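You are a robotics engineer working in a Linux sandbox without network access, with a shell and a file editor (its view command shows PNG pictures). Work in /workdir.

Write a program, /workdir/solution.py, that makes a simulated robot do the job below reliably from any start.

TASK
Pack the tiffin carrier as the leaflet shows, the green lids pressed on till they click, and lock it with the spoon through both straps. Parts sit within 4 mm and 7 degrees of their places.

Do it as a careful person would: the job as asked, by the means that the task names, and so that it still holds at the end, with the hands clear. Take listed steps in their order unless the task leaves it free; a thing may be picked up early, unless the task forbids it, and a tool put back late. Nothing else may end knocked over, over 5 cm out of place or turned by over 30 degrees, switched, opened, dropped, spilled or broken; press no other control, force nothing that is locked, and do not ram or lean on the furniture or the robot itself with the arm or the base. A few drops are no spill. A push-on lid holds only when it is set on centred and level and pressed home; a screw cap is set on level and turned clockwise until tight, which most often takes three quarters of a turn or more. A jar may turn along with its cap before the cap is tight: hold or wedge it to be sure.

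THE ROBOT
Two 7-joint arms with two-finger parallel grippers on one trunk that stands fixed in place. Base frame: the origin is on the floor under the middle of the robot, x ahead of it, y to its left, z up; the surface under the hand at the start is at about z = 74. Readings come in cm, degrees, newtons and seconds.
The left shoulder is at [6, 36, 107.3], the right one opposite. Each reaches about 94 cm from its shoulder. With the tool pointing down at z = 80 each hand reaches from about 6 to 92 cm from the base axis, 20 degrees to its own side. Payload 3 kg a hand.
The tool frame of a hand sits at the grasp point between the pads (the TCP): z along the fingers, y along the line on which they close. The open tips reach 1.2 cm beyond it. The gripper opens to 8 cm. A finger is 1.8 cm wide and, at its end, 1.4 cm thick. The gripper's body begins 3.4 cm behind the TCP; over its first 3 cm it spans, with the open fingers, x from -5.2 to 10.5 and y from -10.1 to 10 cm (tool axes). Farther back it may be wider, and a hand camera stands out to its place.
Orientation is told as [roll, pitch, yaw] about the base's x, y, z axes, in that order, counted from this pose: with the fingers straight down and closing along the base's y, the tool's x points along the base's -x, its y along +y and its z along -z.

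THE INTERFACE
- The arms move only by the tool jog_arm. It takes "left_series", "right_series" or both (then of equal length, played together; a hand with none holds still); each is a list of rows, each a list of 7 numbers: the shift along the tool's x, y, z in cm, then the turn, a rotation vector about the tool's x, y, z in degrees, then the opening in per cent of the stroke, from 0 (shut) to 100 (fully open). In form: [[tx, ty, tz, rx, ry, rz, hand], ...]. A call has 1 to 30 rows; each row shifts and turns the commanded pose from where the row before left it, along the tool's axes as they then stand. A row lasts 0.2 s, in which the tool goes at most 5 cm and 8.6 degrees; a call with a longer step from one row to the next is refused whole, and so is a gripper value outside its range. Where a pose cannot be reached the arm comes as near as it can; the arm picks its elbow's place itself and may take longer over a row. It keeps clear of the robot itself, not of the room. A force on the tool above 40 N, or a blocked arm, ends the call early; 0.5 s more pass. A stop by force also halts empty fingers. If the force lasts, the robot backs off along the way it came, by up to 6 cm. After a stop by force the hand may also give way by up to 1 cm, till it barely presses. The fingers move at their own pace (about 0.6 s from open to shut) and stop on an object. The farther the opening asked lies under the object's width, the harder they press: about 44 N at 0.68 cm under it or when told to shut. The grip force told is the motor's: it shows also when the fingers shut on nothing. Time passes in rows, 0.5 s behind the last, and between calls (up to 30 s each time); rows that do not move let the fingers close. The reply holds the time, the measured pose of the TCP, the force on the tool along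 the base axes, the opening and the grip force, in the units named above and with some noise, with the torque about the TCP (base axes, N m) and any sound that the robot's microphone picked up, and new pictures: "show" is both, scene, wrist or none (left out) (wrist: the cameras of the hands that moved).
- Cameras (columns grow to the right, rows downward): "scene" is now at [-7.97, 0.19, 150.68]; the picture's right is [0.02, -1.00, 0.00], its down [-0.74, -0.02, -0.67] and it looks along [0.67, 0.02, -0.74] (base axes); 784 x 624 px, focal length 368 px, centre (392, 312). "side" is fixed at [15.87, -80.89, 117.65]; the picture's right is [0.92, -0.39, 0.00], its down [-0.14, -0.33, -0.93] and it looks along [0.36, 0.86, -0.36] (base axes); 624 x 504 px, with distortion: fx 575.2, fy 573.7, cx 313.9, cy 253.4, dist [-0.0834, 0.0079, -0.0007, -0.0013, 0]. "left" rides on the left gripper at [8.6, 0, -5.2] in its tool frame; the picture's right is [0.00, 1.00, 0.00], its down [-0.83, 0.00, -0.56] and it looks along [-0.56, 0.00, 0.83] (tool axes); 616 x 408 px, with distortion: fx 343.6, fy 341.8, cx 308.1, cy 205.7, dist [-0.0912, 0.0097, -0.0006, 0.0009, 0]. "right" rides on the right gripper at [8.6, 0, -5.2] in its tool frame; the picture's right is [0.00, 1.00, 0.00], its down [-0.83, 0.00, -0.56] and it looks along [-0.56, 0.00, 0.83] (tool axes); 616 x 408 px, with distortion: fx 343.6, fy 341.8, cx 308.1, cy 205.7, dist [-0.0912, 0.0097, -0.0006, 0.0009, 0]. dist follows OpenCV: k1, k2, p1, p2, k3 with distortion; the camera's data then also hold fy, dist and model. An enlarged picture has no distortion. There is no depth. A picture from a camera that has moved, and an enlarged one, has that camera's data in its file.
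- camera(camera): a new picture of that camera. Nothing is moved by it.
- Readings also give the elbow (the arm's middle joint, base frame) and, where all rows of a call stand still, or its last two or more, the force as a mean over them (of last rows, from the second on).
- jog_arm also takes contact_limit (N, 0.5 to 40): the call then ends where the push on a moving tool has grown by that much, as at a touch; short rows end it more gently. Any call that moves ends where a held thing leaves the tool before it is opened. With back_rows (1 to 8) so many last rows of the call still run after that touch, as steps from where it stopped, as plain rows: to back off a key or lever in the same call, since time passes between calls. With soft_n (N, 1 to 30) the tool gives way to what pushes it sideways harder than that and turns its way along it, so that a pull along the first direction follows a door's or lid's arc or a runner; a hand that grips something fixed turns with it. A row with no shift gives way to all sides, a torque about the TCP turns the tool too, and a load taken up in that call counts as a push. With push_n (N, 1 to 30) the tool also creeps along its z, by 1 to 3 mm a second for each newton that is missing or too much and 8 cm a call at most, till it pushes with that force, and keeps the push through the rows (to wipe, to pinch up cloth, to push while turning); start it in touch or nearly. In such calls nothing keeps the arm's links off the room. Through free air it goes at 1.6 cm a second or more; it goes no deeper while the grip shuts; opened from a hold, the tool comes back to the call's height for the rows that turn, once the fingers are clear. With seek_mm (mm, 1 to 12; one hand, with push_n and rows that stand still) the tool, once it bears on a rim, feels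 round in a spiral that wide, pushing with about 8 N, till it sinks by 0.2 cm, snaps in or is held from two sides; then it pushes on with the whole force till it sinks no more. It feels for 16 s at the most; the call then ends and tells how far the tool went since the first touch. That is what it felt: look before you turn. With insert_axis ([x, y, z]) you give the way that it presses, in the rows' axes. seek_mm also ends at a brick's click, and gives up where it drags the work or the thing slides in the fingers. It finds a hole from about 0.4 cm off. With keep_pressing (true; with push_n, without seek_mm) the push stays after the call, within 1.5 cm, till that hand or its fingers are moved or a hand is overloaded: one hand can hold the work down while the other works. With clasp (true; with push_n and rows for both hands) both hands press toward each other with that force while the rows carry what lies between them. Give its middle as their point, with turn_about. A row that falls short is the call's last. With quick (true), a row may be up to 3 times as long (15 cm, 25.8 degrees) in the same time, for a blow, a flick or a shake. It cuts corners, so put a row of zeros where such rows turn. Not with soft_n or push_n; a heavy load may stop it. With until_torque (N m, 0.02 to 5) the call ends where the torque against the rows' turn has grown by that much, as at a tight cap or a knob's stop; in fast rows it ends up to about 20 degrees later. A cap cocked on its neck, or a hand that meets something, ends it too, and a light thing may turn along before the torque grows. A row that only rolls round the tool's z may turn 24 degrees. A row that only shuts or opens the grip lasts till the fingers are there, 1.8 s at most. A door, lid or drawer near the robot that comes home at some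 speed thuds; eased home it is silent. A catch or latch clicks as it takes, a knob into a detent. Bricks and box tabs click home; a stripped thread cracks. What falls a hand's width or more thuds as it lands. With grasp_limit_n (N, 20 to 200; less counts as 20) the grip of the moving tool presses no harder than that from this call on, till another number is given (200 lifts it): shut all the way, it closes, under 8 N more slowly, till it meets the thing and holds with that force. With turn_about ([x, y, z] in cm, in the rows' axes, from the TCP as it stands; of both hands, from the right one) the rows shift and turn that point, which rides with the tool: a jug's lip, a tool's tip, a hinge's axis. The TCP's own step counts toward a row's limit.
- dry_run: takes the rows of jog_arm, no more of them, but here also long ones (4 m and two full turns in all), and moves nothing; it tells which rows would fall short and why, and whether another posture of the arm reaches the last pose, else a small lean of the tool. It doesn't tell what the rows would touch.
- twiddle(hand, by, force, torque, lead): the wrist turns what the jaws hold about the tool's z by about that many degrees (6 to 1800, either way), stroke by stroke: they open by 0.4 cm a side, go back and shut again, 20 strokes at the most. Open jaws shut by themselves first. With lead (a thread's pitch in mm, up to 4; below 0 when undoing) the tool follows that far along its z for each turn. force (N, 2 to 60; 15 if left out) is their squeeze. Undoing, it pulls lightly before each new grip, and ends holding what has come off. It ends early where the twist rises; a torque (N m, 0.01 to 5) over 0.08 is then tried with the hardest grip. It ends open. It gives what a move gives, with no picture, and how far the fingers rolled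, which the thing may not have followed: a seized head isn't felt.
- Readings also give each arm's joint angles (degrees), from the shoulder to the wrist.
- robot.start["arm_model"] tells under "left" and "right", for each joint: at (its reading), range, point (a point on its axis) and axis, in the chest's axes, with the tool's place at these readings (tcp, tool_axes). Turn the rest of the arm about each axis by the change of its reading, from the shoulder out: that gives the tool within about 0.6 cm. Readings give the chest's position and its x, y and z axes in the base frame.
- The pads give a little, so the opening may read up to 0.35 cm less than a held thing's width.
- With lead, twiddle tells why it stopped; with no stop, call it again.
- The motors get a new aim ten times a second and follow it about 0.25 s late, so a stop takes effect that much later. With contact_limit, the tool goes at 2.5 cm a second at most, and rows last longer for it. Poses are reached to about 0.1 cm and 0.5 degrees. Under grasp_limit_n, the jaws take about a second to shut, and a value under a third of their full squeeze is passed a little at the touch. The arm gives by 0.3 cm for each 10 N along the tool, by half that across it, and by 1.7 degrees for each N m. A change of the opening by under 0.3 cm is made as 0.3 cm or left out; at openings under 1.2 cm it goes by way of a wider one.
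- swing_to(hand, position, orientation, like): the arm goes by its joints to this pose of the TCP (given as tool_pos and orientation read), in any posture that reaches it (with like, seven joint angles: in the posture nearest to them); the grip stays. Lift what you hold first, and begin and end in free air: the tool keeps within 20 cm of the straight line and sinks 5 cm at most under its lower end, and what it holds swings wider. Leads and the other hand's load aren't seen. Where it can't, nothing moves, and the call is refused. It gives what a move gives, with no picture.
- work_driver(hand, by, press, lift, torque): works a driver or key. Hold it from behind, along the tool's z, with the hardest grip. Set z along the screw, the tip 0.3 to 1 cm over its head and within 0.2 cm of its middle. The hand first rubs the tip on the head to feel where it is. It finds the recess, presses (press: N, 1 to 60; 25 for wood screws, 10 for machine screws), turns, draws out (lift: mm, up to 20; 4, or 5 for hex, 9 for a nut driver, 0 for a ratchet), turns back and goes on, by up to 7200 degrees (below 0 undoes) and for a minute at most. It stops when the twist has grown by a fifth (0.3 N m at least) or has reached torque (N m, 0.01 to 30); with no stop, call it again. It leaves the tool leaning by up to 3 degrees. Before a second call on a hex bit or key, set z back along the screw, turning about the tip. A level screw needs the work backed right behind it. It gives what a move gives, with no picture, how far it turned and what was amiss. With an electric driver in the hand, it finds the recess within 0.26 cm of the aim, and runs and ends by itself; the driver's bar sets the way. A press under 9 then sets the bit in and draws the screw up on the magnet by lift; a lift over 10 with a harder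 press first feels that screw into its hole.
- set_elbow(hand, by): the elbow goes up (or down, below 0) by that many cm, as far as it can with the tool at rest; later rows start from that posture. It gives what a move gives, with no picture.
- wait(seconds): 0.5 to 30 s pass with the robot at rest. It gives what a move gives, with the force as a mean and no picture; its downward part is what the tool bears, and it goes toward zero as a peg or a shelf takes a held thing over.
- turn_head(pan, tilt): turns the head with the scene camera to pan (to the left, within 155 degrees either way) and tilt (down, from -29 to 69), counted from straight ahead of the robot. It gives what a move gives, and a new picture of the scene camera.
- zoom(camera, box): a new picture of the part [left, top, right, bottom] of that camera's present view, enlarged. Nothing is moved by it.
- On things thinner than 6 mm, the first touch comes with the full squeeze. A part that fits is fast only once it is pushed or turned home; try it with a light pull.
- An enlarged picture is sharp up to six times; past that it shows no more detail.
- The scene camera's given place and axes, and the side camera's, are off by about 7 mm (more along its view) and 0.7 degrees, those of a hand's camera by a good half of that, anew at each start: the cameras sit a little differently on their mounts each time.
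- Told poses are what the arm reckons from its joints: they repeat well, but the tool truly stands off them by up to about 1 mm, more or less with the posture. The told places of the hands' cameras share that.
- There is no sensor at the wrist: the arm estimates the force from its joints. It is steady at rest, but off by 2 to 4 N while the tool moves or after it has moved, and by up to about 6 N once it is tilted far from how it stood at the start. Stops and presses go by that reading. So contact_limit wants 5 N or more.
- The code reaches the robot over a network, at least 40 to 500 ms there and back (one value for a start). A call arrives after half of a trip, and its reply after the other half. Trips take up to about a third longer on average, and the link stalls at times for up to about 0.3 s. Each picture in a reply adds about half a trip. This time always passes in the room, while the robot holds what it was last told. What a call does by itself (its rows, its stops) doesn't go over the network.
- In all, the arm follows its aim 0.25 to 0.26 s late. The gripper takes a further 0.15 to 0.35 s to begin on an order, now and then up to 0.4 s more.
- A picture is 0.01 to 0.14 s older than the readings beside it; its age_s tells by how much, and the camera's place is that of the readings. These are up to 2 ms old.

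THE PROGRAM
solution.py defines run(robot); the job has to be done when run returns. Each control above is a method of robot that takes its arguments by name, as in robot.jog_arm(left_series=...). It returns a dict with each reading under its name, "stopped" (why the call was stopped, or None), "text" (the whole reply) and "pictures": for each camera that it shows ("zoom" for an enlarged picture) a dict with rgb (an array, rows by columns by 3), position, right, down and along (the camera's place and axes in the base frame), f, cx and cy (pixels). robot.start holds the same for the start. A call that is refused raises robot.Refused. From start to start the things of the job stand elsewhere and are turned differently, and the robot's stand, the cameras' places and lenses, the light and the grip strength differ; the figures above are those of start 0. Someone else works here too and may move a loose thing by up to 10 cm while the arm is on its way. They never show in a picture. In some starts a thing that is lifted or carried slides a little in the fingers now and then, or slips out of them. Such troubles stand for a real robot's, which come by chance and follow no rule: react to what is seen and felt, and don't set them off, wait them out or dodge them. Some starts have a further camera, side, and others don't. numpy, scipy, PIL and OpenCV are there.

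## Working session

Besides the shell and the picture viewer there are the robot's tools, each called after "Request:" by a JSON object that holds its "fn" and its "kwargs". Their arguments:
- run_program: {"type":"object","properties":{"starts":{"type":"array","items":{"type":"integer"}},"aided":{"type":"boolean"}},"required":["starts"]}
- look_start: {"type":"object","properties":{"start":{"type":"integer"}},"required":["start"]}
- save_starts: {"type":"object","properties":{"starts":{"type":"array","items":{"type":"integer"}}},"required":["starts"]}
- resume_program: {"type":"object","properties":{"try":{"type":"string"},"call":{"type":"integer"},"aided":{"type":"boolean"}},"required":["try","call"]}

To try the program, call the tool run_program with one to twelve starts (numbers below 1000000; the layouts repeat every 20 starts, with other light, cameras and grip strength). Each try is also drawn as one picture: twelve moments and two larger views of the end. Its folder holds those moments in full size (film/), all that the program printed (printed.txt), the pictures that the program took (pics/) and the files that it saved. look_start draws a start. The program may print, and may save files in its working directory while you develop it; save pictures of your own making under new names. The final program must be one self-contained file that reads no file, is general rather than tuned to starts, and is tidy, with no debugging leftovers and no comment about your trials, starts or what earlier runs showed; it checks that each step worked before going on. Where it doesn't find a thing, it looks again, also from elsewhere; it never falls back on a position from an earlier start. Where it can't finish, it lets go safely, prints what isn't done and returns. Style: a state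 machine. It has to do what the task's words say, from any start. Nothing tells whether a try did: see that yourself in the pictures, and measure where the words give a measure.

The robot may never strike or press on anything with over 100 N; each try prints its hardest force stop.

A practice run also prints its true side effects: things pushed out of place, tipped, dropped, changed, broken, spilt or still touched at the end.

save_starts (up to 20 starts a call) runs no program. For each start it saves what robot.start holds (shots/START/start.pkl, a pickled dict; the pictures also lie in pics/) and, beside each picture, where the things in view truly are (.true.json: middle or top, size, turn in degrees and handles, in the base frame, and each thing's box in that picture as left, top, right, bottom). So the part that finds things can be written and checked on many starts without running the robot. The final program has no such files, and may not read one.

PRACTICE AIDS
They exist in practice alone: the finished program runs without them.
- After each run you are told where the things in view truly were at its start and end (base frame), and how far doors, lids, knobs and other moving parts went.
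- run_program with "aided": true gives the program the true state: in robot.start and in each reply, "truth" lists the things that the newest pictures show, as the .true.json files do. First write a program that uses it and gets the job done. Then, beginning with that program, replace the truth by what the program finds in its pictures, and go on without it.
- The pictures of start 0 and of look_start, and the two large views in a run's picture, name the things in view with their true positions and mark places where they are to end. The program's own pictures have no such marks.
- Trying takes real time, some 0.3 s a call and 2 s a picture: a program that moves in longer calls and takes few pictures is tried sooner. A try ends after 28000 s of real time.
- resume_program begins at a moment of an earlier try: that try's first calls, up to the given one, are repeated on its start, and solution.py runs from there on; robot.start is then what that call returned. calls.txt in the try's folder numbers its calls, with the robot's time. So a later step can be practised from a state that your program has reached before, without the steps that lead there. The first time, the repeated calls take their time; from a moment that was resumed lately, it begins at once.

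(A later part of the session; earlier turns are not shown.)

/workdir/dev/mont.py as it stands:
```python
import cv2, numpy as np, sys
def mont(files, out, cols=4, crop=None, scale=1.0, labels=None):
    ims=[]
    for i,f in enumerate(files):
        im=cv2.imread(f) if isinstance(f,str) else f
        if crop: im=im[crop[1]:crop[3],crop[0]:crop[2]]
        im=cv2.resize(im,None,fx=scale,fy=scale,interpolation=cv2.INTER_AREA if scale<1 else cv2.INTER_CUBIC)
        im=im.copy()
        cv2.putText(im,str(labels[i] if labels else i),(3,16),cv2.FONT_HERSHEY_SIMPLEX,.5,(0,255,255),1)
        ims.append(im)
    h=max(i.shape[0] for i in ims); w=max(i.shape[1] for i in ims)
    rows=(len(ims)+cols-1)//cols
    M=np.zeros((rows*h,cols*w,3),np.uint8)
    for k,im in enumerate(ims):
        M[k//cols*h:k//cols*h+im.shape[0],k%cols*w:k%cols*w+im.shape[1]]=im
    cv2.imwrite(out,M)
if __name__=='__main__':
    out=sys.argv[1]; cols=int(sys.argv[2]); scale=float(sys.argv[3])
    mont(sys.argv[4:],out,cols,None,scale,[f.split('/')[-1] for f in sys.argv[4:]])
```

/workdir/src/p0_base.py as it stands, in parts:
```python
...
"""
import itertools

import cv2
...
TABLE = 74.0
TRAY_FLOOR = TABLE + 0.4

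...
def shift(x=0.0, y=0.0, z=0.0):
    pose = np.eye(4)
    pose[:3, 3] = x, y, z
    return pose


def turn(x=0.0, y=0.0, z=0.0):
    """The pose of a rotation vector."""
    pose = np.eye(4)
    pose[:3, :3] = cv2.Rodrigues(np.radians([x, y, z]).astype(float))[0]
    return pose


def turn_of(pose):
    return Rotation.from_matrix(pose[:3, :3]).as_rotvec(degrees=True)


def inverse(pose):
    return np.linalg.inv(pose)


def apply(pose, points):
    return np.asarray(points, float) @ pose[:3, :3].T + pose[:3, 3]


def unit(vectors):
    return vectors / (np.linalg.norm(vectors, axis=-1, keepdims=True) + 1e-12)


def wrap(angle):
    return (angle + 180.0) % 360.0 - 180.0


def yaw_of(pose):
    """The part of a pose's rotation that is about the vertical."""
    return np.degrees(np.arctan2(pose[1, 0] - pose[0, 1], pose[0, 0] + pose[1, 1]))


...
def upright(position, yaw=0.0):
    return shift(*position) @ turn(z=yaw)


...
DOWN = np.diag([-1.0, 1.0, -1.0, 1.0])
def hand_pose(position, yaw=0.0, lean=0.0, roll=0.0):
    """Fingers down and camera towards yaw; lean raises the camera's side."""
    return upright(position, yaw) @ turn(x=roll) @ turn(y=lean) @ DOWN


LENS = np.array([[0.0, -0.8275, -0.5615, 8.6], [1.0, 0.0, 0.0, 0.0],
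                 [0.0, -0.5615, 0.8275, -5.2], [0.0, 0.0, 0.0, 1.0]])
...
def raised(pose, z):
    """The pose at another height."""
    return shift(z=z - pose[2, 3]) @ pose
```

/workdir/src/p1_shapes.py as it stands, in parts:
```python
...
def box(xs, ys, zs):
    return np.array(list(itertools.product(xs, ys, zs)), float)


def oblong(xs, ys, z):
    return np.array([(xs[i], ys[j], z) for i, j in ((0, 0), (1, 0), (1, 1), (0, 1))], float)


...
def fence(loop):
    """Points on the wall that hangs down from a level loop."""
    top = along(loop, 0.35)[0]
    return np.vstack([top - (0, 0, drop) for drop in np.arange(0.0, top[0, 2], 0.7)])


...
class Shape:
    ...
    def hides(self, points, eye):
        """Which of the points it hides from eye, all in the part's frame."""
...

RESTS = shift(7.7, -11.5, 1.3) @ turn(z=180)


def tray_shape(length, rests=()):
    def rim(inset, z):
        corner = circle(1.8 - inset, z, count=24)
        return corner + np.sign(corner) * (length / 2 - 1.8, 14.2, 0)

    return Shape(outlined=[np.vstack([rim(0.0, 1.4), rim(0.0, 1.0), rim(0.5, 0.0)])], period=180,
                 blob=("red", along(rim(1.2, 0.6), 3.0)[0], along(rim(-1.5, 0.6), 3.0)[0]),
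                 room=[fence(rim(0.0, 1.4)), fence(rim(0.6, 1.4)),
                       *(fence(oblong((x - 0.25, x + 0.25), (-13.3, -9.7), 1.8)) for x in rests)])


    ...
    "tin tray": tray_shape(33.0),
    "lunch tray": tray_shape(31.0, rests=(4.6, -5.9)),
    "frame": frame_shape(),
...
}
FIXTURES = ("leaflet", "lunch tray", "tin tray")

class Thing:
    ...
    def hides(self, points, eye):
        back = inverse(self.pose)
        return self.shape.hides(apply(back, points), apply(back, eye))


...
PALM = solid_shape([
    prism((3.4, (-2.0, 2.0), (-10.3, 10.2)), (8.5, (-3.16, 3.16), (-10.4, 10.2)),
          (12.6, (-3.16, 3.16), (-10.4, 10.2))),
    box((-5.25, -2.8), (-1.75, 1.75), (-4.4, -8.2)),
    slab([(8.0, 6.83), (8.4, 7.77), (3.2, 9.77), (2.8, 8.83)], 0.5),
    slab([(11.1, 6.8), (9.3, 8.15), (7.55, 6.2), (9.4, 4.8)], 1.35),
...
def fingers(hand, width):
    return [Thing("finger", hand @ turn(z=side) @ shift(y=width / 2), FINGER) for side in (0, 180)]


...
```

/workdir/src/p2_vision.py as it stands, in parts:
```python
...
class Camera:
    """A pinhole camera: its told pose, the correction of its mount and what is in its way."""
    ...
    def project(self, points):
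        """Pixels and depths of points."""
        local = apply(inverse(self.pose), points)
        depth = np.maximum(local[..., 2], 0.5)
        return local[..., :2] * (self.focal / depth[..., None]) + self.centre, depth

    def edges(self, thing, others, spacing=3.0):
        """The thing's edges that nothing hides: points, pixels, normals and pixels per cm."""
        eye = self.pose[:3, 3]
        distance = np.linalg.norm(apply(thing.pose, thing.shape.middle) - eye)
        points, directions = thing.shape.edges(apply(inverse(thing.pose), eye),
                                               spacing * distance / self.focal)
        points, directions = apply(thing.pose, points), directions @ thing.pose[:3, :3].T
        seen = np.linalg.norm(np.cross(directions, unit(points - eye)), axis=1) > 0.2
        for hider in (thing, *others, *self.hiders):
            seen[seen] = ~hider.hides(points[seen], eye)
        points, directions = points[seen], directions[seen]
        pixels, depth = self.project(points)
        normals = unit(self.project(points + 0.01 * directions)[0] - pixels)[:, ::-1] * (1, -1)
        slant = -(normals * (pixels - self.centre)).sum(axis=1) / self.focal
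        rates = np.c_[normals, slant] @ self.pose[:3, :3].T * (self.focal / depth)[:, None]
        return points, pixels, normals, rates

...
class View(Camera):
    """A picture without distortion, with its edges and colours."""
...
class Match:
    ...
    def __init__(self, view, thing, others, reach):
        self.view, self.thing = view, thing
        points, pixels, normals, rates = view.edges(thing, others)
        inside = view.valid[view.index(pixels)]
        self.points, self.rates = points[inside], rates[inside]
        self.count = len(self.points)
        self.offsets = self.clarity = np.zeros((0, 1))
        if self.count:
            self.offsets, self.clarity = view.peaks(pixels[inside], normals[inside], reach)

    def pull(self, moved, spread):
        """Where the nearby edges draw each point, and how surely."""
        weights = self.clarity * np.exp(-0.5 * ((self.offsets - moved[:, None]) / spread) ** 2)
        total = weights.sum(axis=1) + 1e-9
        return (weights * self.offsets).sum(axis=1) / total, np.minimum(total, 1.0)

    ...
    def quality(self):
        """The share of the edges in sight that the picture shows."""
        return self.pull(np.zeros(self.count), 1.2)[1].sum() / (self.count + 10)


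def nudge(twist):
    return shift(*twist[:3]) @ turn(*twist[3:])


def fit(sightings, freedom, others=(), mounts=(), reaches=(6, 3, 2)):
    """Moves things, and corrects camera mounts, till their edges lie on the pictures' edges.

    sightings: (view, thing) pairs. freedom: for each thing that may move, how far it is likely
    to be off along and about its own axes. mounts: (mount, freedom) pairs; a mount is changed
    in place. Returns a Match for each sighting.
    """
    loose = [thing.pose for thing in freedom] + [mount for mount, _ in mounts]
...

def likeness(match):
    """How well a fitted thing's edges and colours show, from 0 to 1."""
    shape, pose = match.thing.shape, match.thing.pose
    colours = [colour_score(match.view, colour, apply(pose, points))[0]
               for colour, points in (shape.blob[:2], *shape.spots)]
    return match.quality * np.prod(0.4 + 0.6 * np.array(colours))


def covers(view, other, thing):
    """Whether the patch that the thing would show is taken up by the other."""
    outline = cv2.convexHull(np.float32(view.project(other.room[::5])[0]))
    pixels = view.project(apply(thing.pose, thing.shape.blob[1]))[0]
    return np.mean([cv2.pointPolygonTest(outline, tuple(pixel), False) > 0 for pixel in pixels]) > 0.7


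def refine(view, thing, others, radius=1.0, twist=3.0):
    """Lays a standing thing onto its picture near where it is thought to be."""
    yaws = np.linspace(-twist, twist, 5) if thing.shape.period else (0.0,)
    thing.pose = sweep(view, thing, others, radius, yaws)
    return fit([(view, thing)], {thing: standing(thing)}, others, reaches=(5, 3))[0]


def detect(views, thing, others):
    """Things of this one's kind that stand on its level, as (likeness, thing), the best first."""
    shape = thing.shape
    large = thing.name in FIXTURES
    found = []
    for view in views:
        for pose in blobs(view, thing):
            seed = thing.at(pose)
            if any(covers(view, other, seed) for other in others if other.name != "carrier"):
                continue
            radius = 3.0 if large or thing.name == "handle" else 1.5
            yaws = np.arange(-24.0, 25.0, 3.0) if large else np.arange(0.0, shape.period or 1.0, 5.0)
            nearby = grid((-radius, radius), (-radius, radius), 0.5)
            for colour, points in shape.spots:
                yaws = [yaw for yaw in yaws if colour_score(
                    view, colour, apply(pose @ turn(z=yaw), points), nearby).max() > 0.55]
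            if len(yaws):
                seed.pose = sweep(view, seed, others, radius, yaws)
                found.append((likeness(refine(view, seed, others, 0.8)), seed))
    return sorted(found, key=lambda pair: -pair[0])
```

View /workdir/runs/010_start0/film.png

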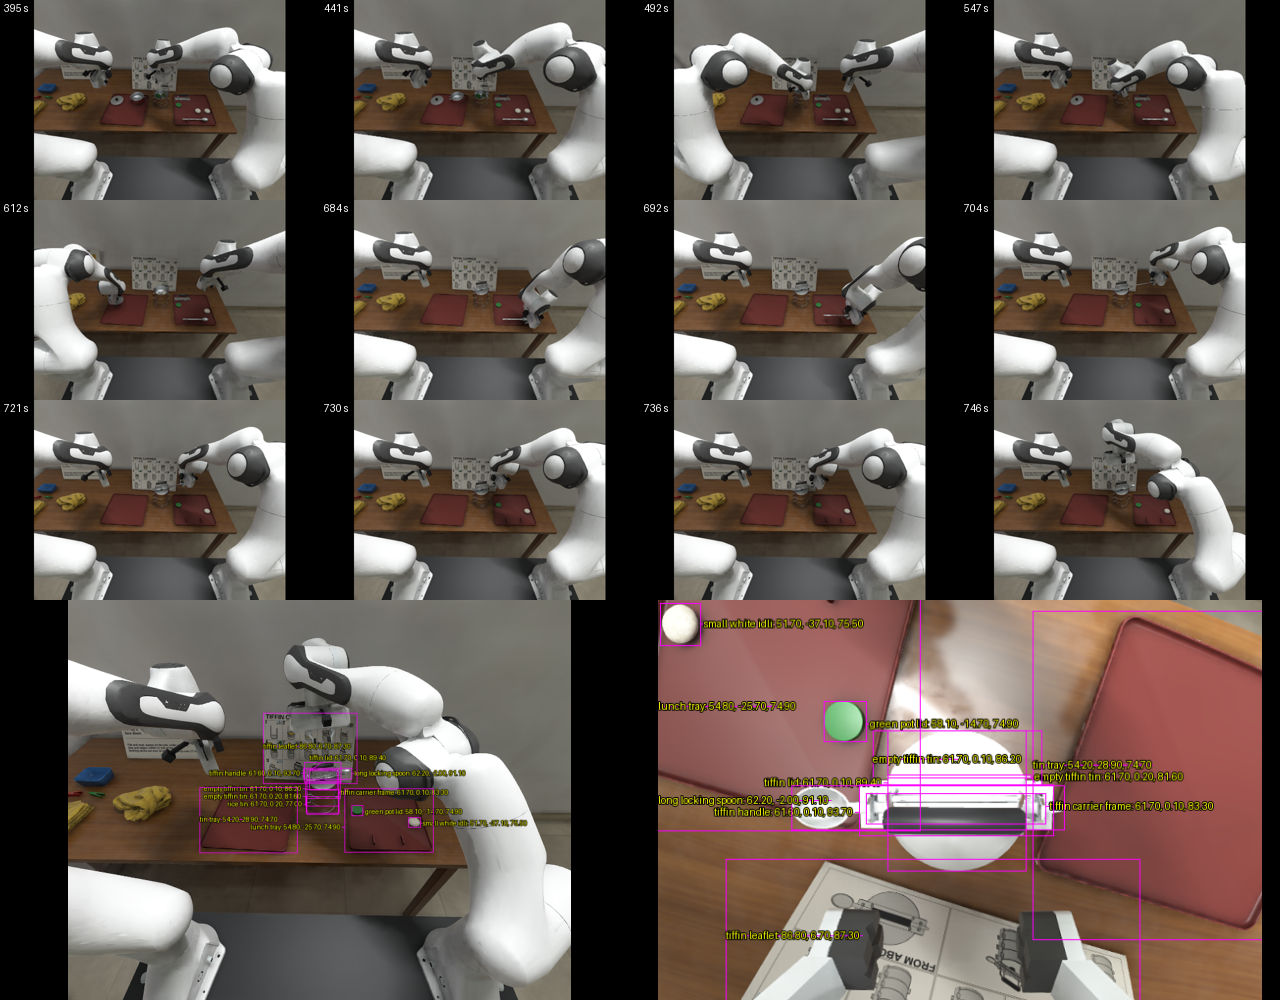

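```bash
cd /workdir && ls runs/002_start0 runs/003_start0 runs/004_start0 view | head -120 | tr '\n' ' '
```

```text
runs/002_start0: calls.txt film film.png pics printed.txt solution.py  runs/003_start0: calls.txt f0.pkl f0.png f1.pkl f1.png f2.pkl f2.png film film.png g0.pkl g0.png g1.pkl g1.png g2.pkl g2.png pics printed.txt solution.py  runs/004_start0: calls.txt film film.png frame_side.pkl frame_side.png frame_top.pkl frame_top.png frame_top_full.pkl frame_top_full.png g0.pkl g0.png g1.pkl g1.png handle_end.pkl handle_end.png handle_obl.pkl handle_obl.png handle_top.pkl handle_top.png lid_obl.pkl lid_obl.png pics plate_obl.pkl plate_obl.png pot_obl.pkl pot_obl.png printed.txt rice_obl.pkl rice_obl.png rice_top.pkl rice_top.png solution.py spoon_obl.pkl spoon_obl.png spoon_top.pkl spoon_top.png strap.pkl strap.png tin_obl.pkl tin_obl.png tin_top.pkl tin_top.png  view: a.png all.png b.png 
```

```bash
cd /workdir && ls runs/002_start0/pics runs/003_start0/pics | tr '\n' ' '; python3 dev/mont.py view/a.png 3 0.9 runs/003_start0/[fg]?.png runs/004_start0/g?.png
```

```text
runs/002_start0/pics: 000_left.json 000_left.png 000_right.json 000_right.png 000_scene.json 000_scene.png 000_side.json 000_side.png 002_zoom.json 002_zoom.png 003_zoom.json 003_zoom.png 004_zoom.json 004_zoom.png 005_zoom.json 005_zoom.png 006_zoom.json 006_zoom.png 007_zoom.json 007_zoom.png 009_zoom.json 009_zoom.png 010_zoom.json 010_zoom.png 011_zoom.json 011_zoom.png  runs/003_start0/pics: 000_left.json 000_left.png 000_right.json 000_right.png 000_scene.json 000_scene.png 000_side.json 000_side.png 004_zoom.json 004_zoom.png 005_zoom.json 005_zoom.png 008_zoom.json 008_zoom.png 009_zoom.json 009_zoom.png 012_zoom.json 012_zoom.png 013_zoom.json 013_zoom.png 
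```

View /workdir/view/a.png

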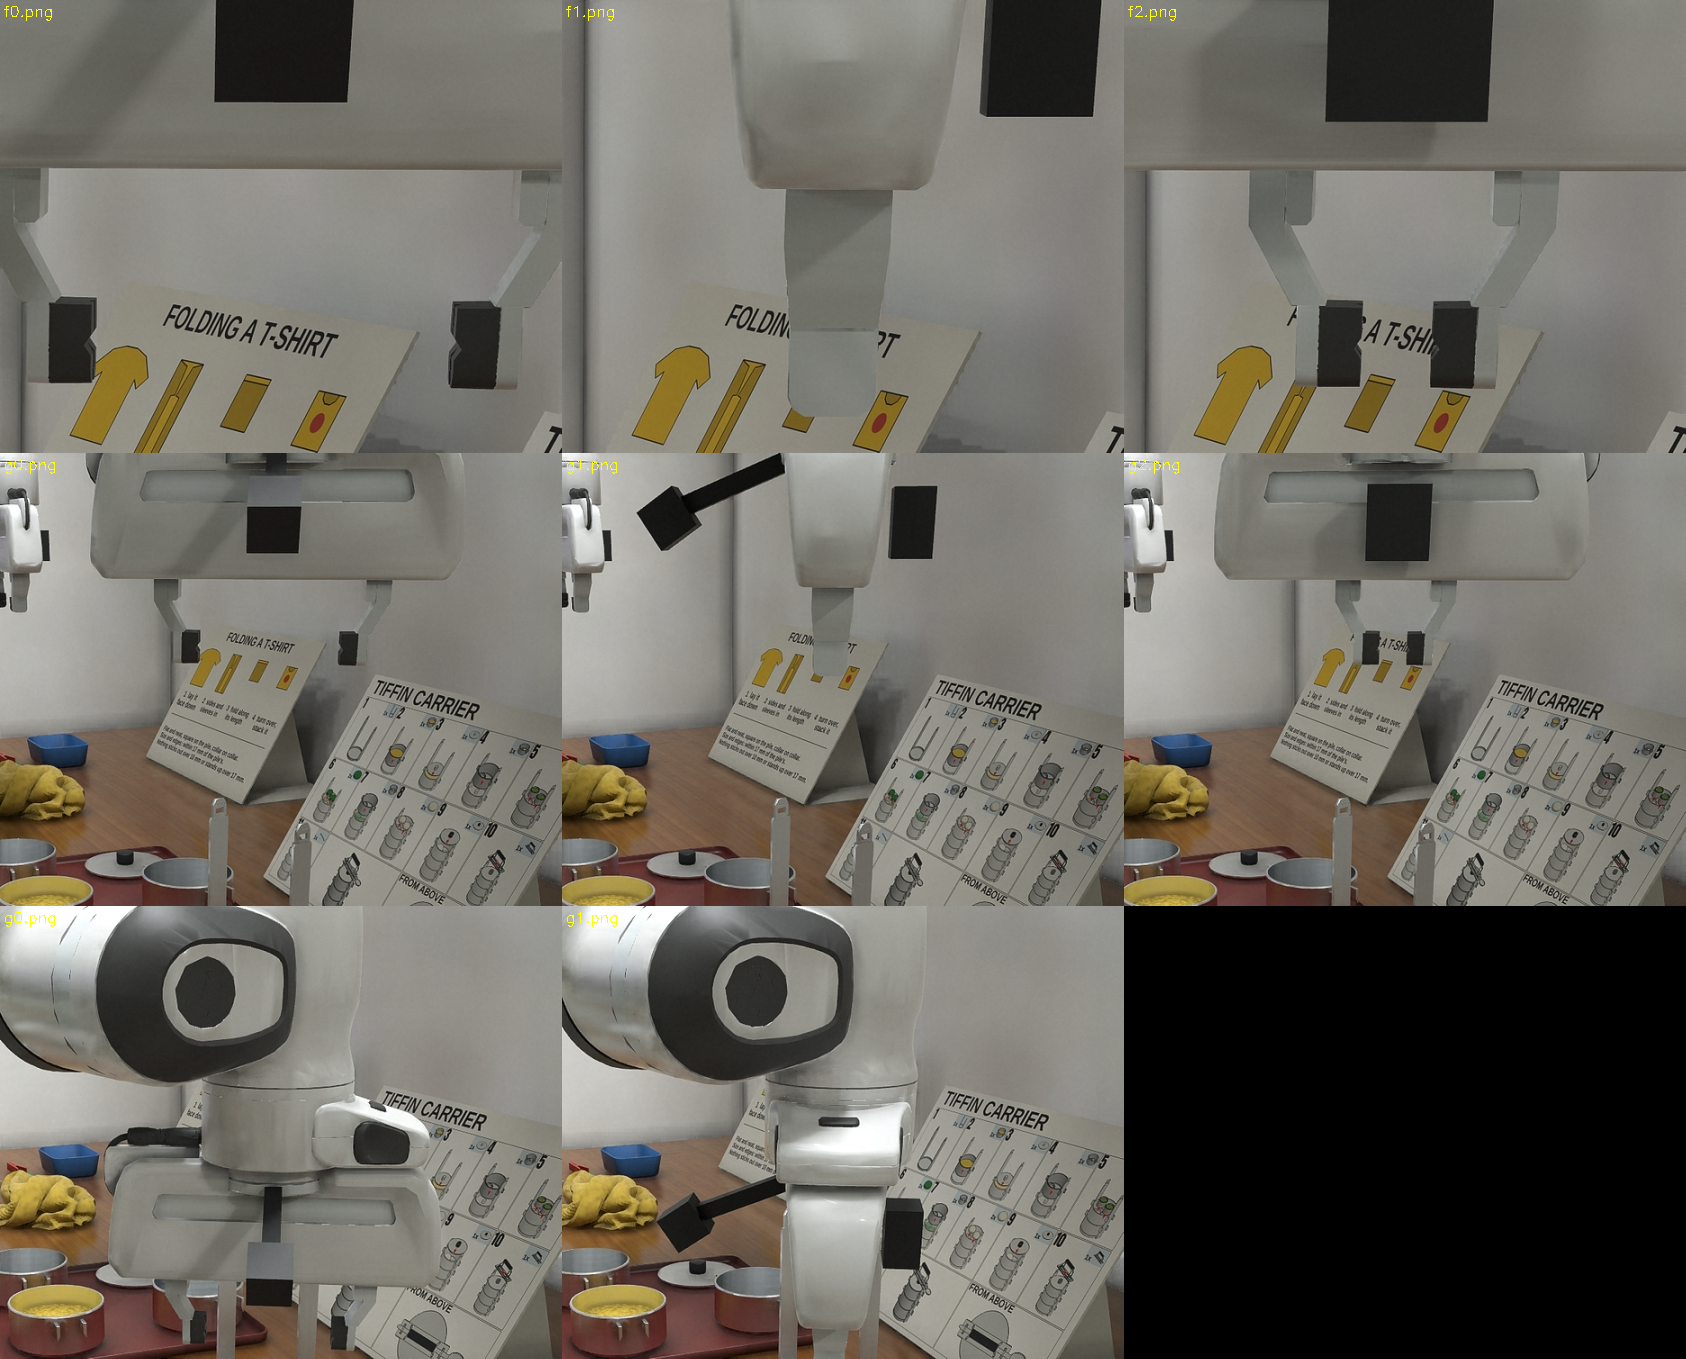

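```bash
cd /workdir && python3 dev/mont.py view/a.png 3 0.7 runs/002_start0/pics/*zoom.png
```

```text
(no output)
```

View /workdir/view/a.png

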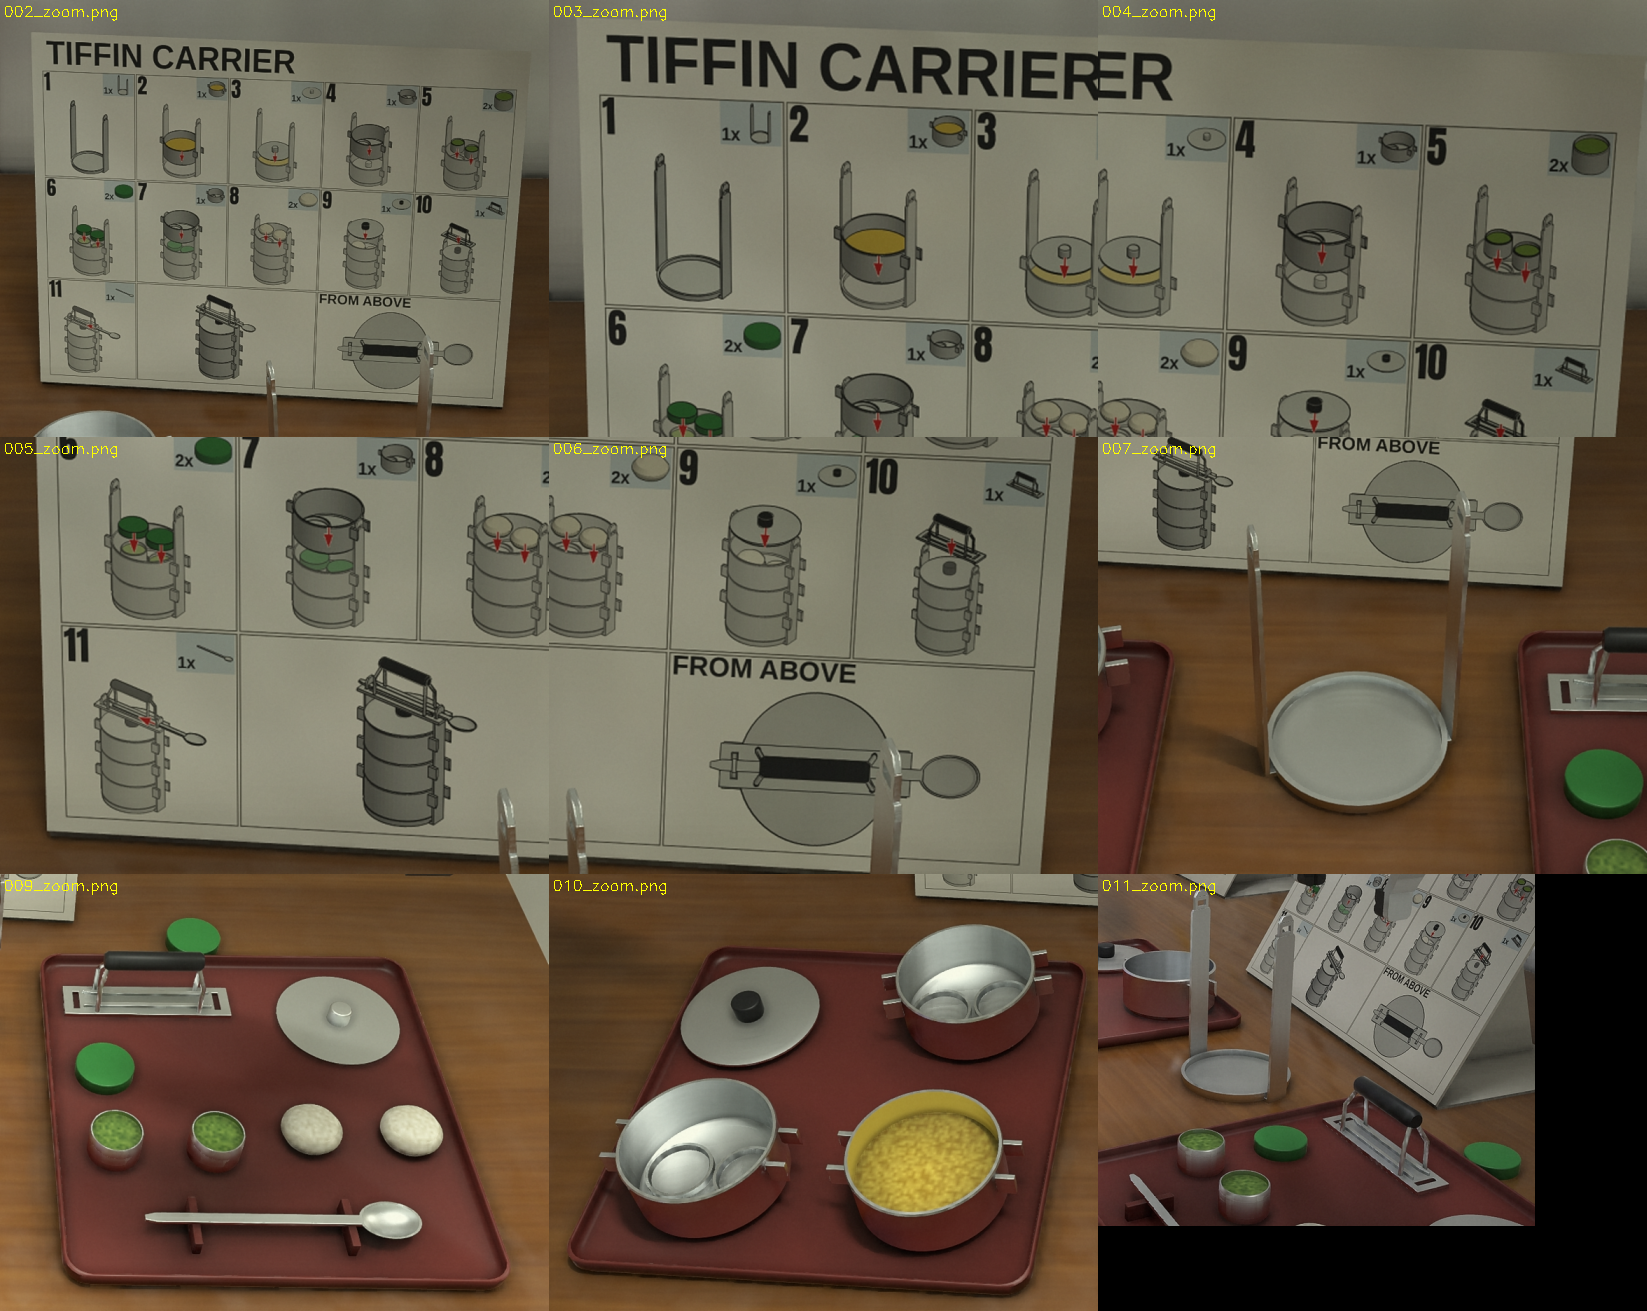

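```bash
cd /workdir && python3 dev/mont.py view/a.png 3 0.9 runs/004_start0/{handle_top,handle_end,handle_obl,spoon_obl,spoon_top}.png runs/010_start0/{side6,sp_held,sp_9,sp_in}.png
```

```text
(no output)
```

View /workdir/view/a.png

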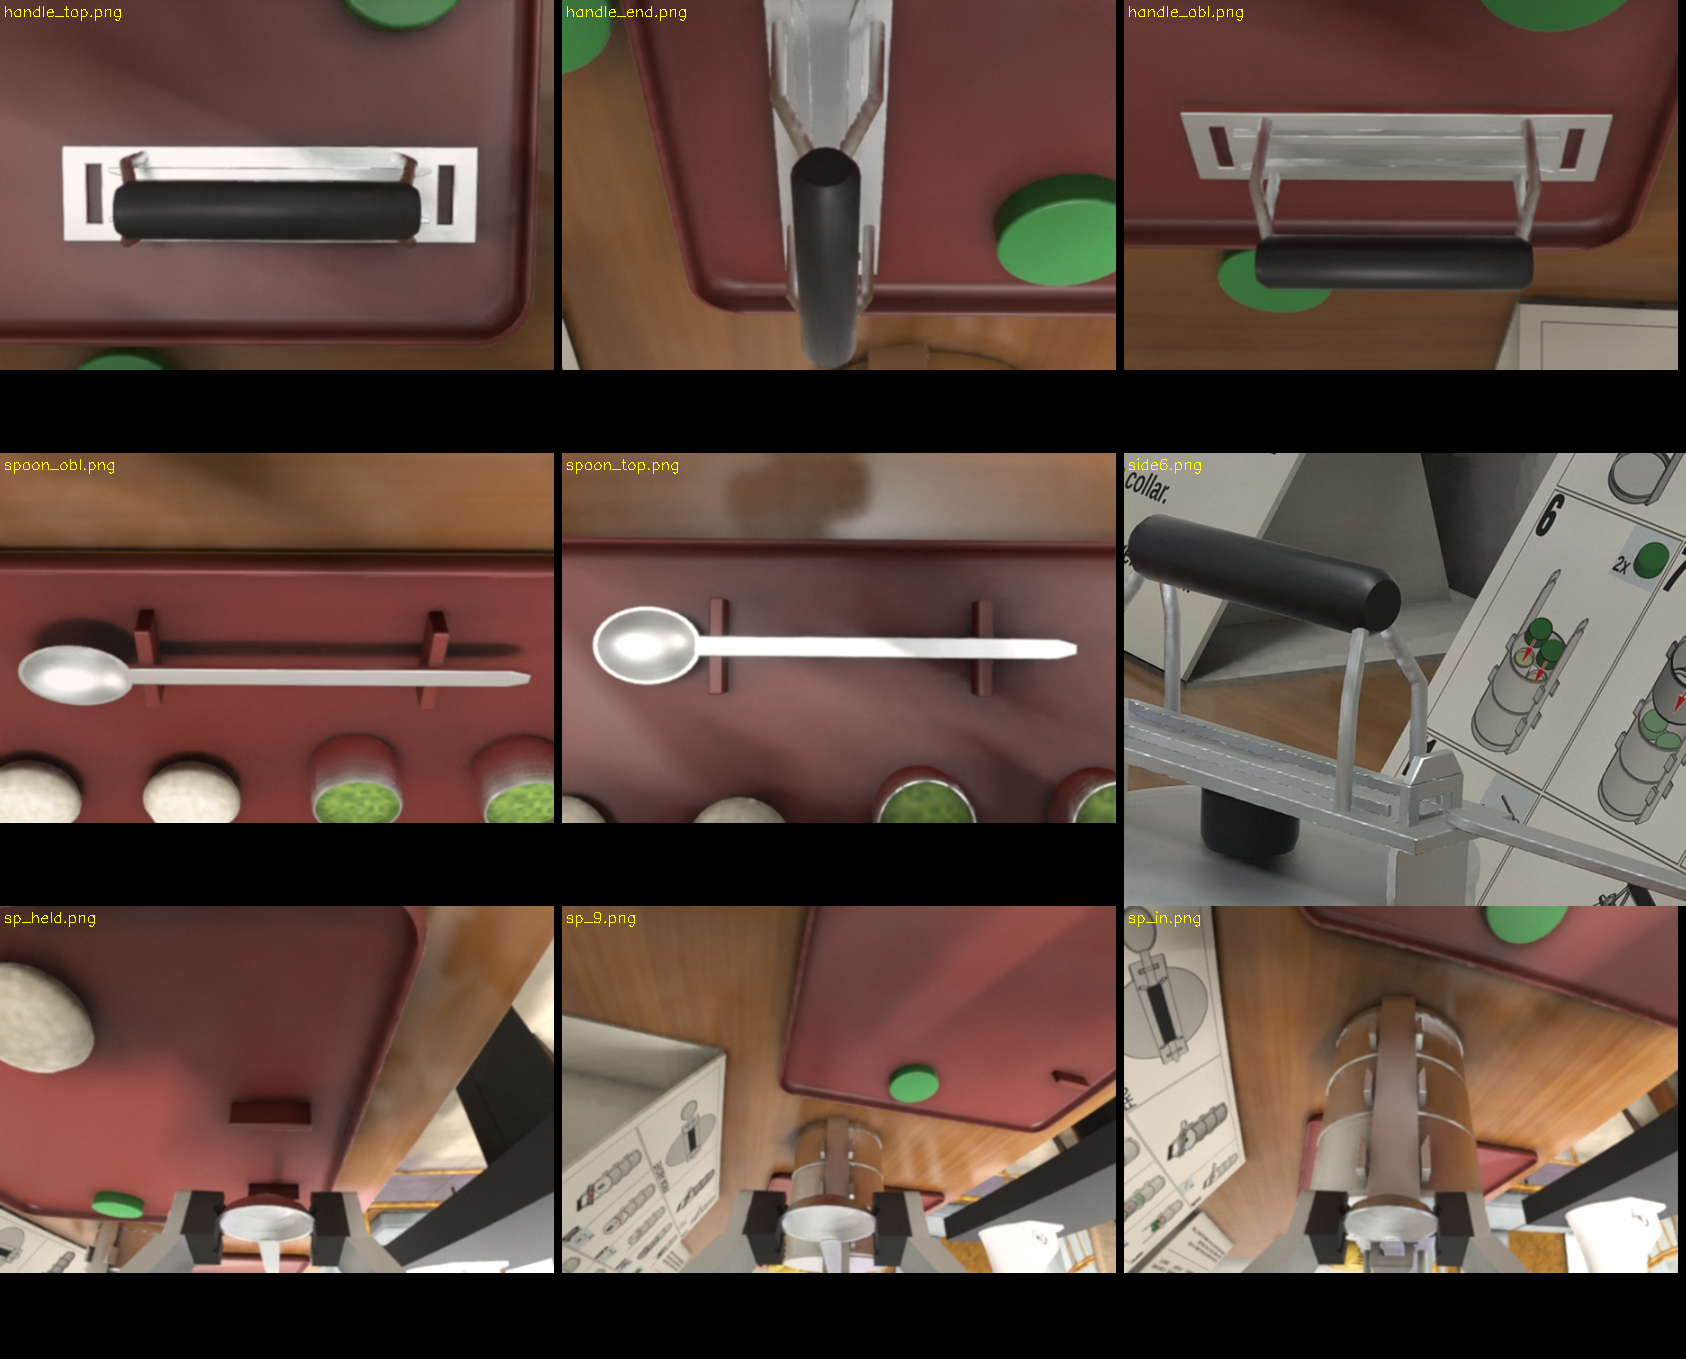

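```bash
cd /workdir && df -h . | tail -1 && du -sh runs shots && python3 - <<'E'
import re
p='src/p0_base.py'; s=open(p).read()
s=s.replace('import itertools\n','import collections\nimport itertools\nfrom typing import NamedTuple\n')
open(p,'w').write(s)

p='src/p1_shapes.py'; s=open(p).read()
s=s.replace('''RESTS = shift(7.7, -11.5, 1.3) @ turn(z=180)


def tray_shape(length, rests=()):''','''def tray_shape(length):''')
s=s.replace('''                 room=[fence(rim(0.0, 1.4)), fence(rim(0.6, 1.4)),
                       *(fence(oblong((x - 0.25, x + 0.25), (-13.3, -9.7), 1.8)) for x in rests)])''','''                 room=[fence(rim(0.0, 1.4)), fence(rim(0.6, 1.4))])''')
s=s.replace('tray_shape(31.0, rests=(4.6, -5.9))','tray_shape(31.0)')
s=s.replace('''FIXTURES = ("leaflet", "lunch tray", "tin tray")''','''TRAYS = ("lunch tray", "tin tray")
FIXTURES = ("leaflet", *TRAYS)''')
open(p,'w').write(s)

p='src/p2_vision.py'; s=open(p).read()
s=s.replace('''    def edges(self, thing, others, spacing=3.0):''','''    def sees(self, points, things):
        """Which of the points none of the things hides."""
        seen = np.ones(len(points), bool)
        for thing in (*things, *self.hiders):
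            seen[seen] = ~thing.hides(points[seen], self.pose[:3, 3])
        return seen

    def edges(self, thing, others, spacing=3.0):''')
s=s.replace('''        for hider in (thing, *others, *self.hiders):
            seen[seen] = ~hider.hides(points[seen], eye)
''','''        seen[seen] = self.sees(points[seen], (thing, *others))
''')
s=s.replace('''        self.view, self.thing = view, thing
''','''        self.view, self.thing, self.others = view, thing, others
''')
s=s.replace('''        return self.pull(np.zeros(self.count), 1.2)[1].sum() / (self.count + 10)
''','''        return self.pull(np.zeros(self.count), 1.2)[1].sum() / (self.count + 10)

    @property
    def likeness(self):
        """How well the edges and the colours in sight show, from 0 to 1."""
        view, shape, score = self.view, self.thing.shape, self.quality
        for colour, points in (shape.blob[:2], *shape.spots):
            points = apply(self.thing.pose, points)
            index = view.index(view.project(points)[0])
            seen = view.valid[index] & view.sees(points, self.others)
            if seen.any():
                score *= 0.4 + 0.6 * view.colour(colour)[index][seen].mean()
        return score
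''')
a=s.index('def likeness(match):'); b=s.index('def covers(')
s=s[:a]+s[b:]
s=s.replace('found.append((likeness(refine(view, seed, others, 0.8)), seed))','found.append((refine(view, seed, others, 0.8).likeness, seed))')
s=s.replace('''    large = thing.name in FIXTURES
''','''    large = thing.name in (*FIXTURES, "carrier")
''')
open(p,'w').write(s)
E
cat > src/p3_arm.py <<'E'


# ---------------------------------------------------------------- the arms

class Slipped(Exception):
    """What a hand held has left it."""


class Blocked(Exception):
    """A hand met something on a way that was thought to be free."""


class Link:
    """The robot, its latest readings and the number of clicks that it has heard."""

    def __init__(self, robot):
        self.robot = robot
        self.state = robot.start
        self.clicks = 0

    def call(self, control, **arguments):
        reply = getattr(self.robot, control)(**arguments)
        self.state = {**self.state, **reply}
        self.clicks += any(line.startswith("heard") and ("snap" in line or "click" in line)
                           for line in reply["text"].splitlines())
        return reply

    def picture(self, camera, middle=None, span=None):
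        """A camera's picture, or the enlarged part around a pixel."""
        if middle is None:
            return self.call("camera", camera=camera)["pictures"][camera]
        size = np.array(self.robot.start["pictures"][camera]["rgb"].shape[1::-1])
        half = size * span / 2
        middle = np.clip(middle, half, size - half)
        corners = [int(value) for value in (*(middle - half), *(middle + half))]
        return self.call("zoom", camera=camera, box=corners)["pictures"]["zoom"]


class Arm:
    def __init__(self, link, side):
        self.link, self.side = link, side
        self.sign = 1 if side == "left" else -1
        self.opening, self.loaded = 8.0, False
        self.mount = np.eye(4)
        start = link.robot.start
        model = start["arm_model"][side]
        chest = shift(*start["chest position"])
        chest[:3, :3] = np.array(start["chest axes"]).T
        self.home = np.array(model["at"], float)
        self.limits = np.array(model["range"], float)
        self.points = apply(chest, model["point"])
        self.axes = unit(np.array(model["axis"]) @ chest[:3, :3].T)
        tool = shift(*model["tcp"])
        tool[:3, :3] = Rotation.from_matrix(np.array(model["tool_axes"]).T).as_matrix()
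        self.tool = chest @ tool

    def reading(self, name):
        return self.link.state[f"{self.side}_{name}"]

    @property
    def pose(self):
        pose = shift(*self.reading("tool_pos"))
        pose[:3, :3] = Rotation.from_euler("xyz", self.reading("orientation"), True).as_matrix()
        return pose @ DOWN

    @property
    def width(self):
        return self.reading("width")

    @property
    def holds(self):
        return self.reading("gripper_force") > 1.0 and self.width > 0.12

    def look(self, target=None, hiders=()):
        """The view of the hand's camera, enlarged around a target if one is given."""
        hiders = [*fingers(self.pose, self.width), *hiders]
        if target is None:
            return View(self.link.picture(self.side), self.mount, hiders)
        middle = Camera(self.pose @ LENS, self.mount).project(target)[0]
        return View(self.link.picture(self.side, middle, 0.5), self.mount, hiders)

    def azimuth(self, pose):
        x, y = pose[:2, 3] - self.points[0, :2]
        return np.degrees(np.arctan2(y, x))

    def split(self, pose, near=None):
        """Position, yaw and tilt of a pose; the yaw is the one by near, else by the wrist's middle."""
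        if near is None:
            near = self.azimuth(pose) + self.sign * self.limits[6].mean()
        level = pose @ DOWN
        yaw = near + wrap(yaw_of(level) - near)
        return np.r_[pose[:3, 3], yaw, turn_of(turn(z=-yaw) @ level)]

    def chain(self, angles):
        """The joints' points and axes, and the tool's pose, at these joint angles."""
        pose, points, axes = np.eye(4), [], []
        for point, axis, angle in zip(self.points, self.axes, angles - self.home):
            points.append(pose[:3, :3] @ point + pose[:3, 3])
            axes.append(pose[:3, :3] @ axis)
            step = turn(*(axis * angle))
            step[:3, 3] = point - step[:3, :3] @ point
            pose = pose @ step
        return np.array(points), np.array(axes), pose @ self.tool

    def solve(self, pose):
        """Joint angles that give the pose with the elbow as high as may be, or None."""
        low, high = (self.limits + (3, -3)).T
        angles = np.array([-self.sign * self.azimuth(pose), 10, 0, 110, 0, 60, 0], float)
        angles[6] = self.sign * (self.split(pose)[3] - self.azimuth(pose))
        for _ in range(40):
            angles = np.clip(angles, low, high)
            points, axes, tool = self.chain(angles)
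            error = np.r_[pose[:3, 3] - tool[:3, 3], 0.5 * turn_of(pose @ inverse(tool)),
                          -0.01 * angles[2]]
            slope = np.vstack([np.radians(np.cross(axes, tool[:3, 3] - points)).T, 0.5 * axes.T,
                               0.01 * np.eye(7)[2]])
            for _ in range(2):
                step = np.linalg.solve(slope.T @ slope + 1e-5 * np.eye(7), slope.T @ error)
                slope[:, (angles <= low) & (step < 0) | (angles >= high) & (step > 0)] = 0.0
            if np.abs(step).max() < 0.5:
                return angles if np.abs(error[:6]).max() < 0.4 else None
            angles = angles + step * min(1.0, 20.0 / np.abs(step).max())
        return None

    def links(self, angles):
        """Points along the middle of the wrist and the forearm."""
        points, axes, _ = self.chain(angles)
        wrist = points[5] + np.outer((-6, 0, 6), axes[5])
        return np.vstack([wrist, np.linspace(points[5], points[3], 6)[1:]])

    def body(self, hand):
        """Points on the hand and the forearm, with the hand at that pose."""
        points = [apply(hand, PALM.room), *(finger.room for finger in fingers(hand, self.width))]
        angles = self.solve(hand)
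        if angles is not None:
            points += [middle + box(*[(-4.0, 4.0)] * 3) for middle in self.links(angles)]
        return np.vstack(points)

    def strain(self, pose, obstacles):
        """How awkward the pose is for the arm: 0 is easy, and infinity cannot be done."""
        angles = self.solve(pose)
        if angles is None or abs(angles[2]) > 80:
            return np.inf
        tall = obstacles[obstacles[:, 2] > pose[2, 3] + 6]
        if len(tall) and np.linalg.norm(tall[:, None] - self.links(angles), axis=2).min() < 7.0:
            return np.inf
        spare = np.minimum(angles - self.limits[:, 0], self.limits[:, 1] - angles)
        return (abs(angles[2]) / 80 + np.maximum(1 - spare / 25, 0).sum()
                + max(0.0, 70 - angles[3]) / 30)

    def jog(self, rows, **options):
        grip = 100.0 * self.opening / 8.0
        series = [[*map(float, row), grip] for row in rows]
        reply = self.link.call("jog_arm", **{self.side + "_series": series}, **options)
        if self.loaded and not self.holds:
            self.loaded = False
            raise Slipped
        return reply["stopped"]

    def grip(self, opening):
        self.opening, self.loaded = opening, False
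        self.jog(np.zeros((3, 6)))

    def move(self, *goals, step=3.5, swing=None, **options):
        """Goes straight from goal to goal, and tells whether nothing stopped it.

        It turns the short way, but on the leg numbered swing the way that the wrist allows.
        What is held level at both ends of a leg stays level along it."""
        here = self.split(self.pose, self.azimuth(self.pose)
                          + self.sign * self.reading("joint angles")[6])
        stops = [here]
        for leg, goal in enumerate(goals):
            stops.append(self.split(goal, None if leg == swing else stops[-1][3]))
        stops = stops[1:]
        for _ in range(12):
            path = list(legs([here, *stops], step))
            last = len(path) <= 28
            batch = path if last else path[:min(len(path) - 1, 30)]
            poses = [self.pose] + [upright(s[:3], s[3]) @ turn(*s[4:]) @ DOWN for _, s in batch]
            moves = [inverse(a) @ b for a, b in zip(poses, poses[1:])]
            rows = [np.r_[move[:3, 3], turn_of(move)] for move in moves]
            stopped = self.jog(rows + [np.zeros(6)] * (2 * last), **options)
            if stopped and "left the tool" not in stopped:
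                return False
            if last and not stopped:
                return True
            done = int(np.argmin([self.miss(pose) for pose in poses[1:]])) if stopped else -1
            here, stops = self.split(self.pose, batch[done][1][3]), stops[batch[done][0]:]
        return False

    def travel(self, goal):
        """Goes to the goal over the top of everything."""
        start = self.pose
        over = [raised(pose, max(pose[2, 3], CRUISE)) for pose in (start, goal)]
        if not self.move(*over, swing=1):
            raise Blocked
        self.lift_elbow()
        if goal[2, 3] < CRUISE and not self.move(goal, step=2.5):
            raise Blocked

    def park(self):
        """Goes out of the way of the other arm and of the head's camera."""
        place = hand_pose((32, 62 * self.sign, CRUISE + 7))
        if self.miss(place) > 3.0:
            self.travel(place)

    def miss(self, goal):
        """How far the hand is from the goal; a degree counts as 0.15 cm."""
        error = inverse(goal) @ self.pose
        return max(np.linalg.norm(error[:3, 3]), 0.15 * np.linalg.norm(turn_of(error)))

    def settle(self, goal):
        """Goes to a goal close by as exactly as it can, and tells whether it is there."""
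        for _ in range(3):
            if self.miss(goal) < 0.045 or not self.move(goal, step=1.5):
                break
        return self.miss(goal) < 0.25

    def feel(self, goal, limit=6.0):
        """Goes on till the goal or a touch, the last bit gently; returns how much is missing."""
        way = goal[:3, 3] - self.pose[:3, 3]
        if (np.linalg.norm(way) < 1.5
                or self.move(shift(*-unit(way)) @ goal, step=0.5, contact_limit=limit)):
            self.move(goal, step=0.2, contact_limit=limit)
        return (goal[:3, 3] - self.pose[:3, 3]) @ unit(way)

    def lift_elbow(self):
        """Brings the elbow back up where turns of the wrist have swung it out."""
        angles = self.solve(self.pose)
        if angles is not None:
            sunk = self.chain(angles)[0][3, 2] - self.reading("elbow")[2]
            if sunk > 2.0:
                self.link.call("set_elbow", hand=self.side, by=float(sunk))


def legs(stops, step):
    """The numbers of the legs between the stops, and the steps along them."""
    for leg, (here, there) in enumerate(zip(stops, stops[1:])):
        change = there - here
        count = max(np.linalg.norm(change[:3]) / step,
                    (abs(change[3]) + np.linalg.norm(change[4:])) / 8.0, 1.0)
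        for part in np.linspace(0, 1, int(np.ceil(count)) + 1)[1:]:
            yield leg, here + part * change
E
sed -i 's/^TRAY_FLOOR = TABLE + 0.4/TRAY_FLOOR = TABLE + 0.4\nCRUISE = TABLE + 27.0/' src/p0_base.py; ls runs/013_start25/pics | head -5; cat runs/013_start25/pics/$(ls runs/013_start25/pics | grep right.json | tail -1); head -5 runs/013_start25/calls.txt | cut -c1-200
```

```text
/dev/vda        252G  2.0G   80G   3% /
517M	runs
111M	shots
000_left.json
000_left.png
000_right.json
000_right.png
000_scene.json
{"position": [45.25, -8.33, 107.11], "right": [0.9741, 0.2261, 0.0028], "down": [0.2179, -0.9418, 0.2557], "along": [0.0604, -0.2485, -0.9667], "f": 343.6, "cx": 308.1, "cy": 205.7, "fy": 341.8, "dist": [-0.0912, 0.0097, -0.0006, 0.0009, 0], "model": "radial", "age_s": 0.03}1 5.5 s jog_arm
2 8.2 s jog_arm
3 8.4 s camera
4 8.7 s zoom
5 9.0 s zoom
```

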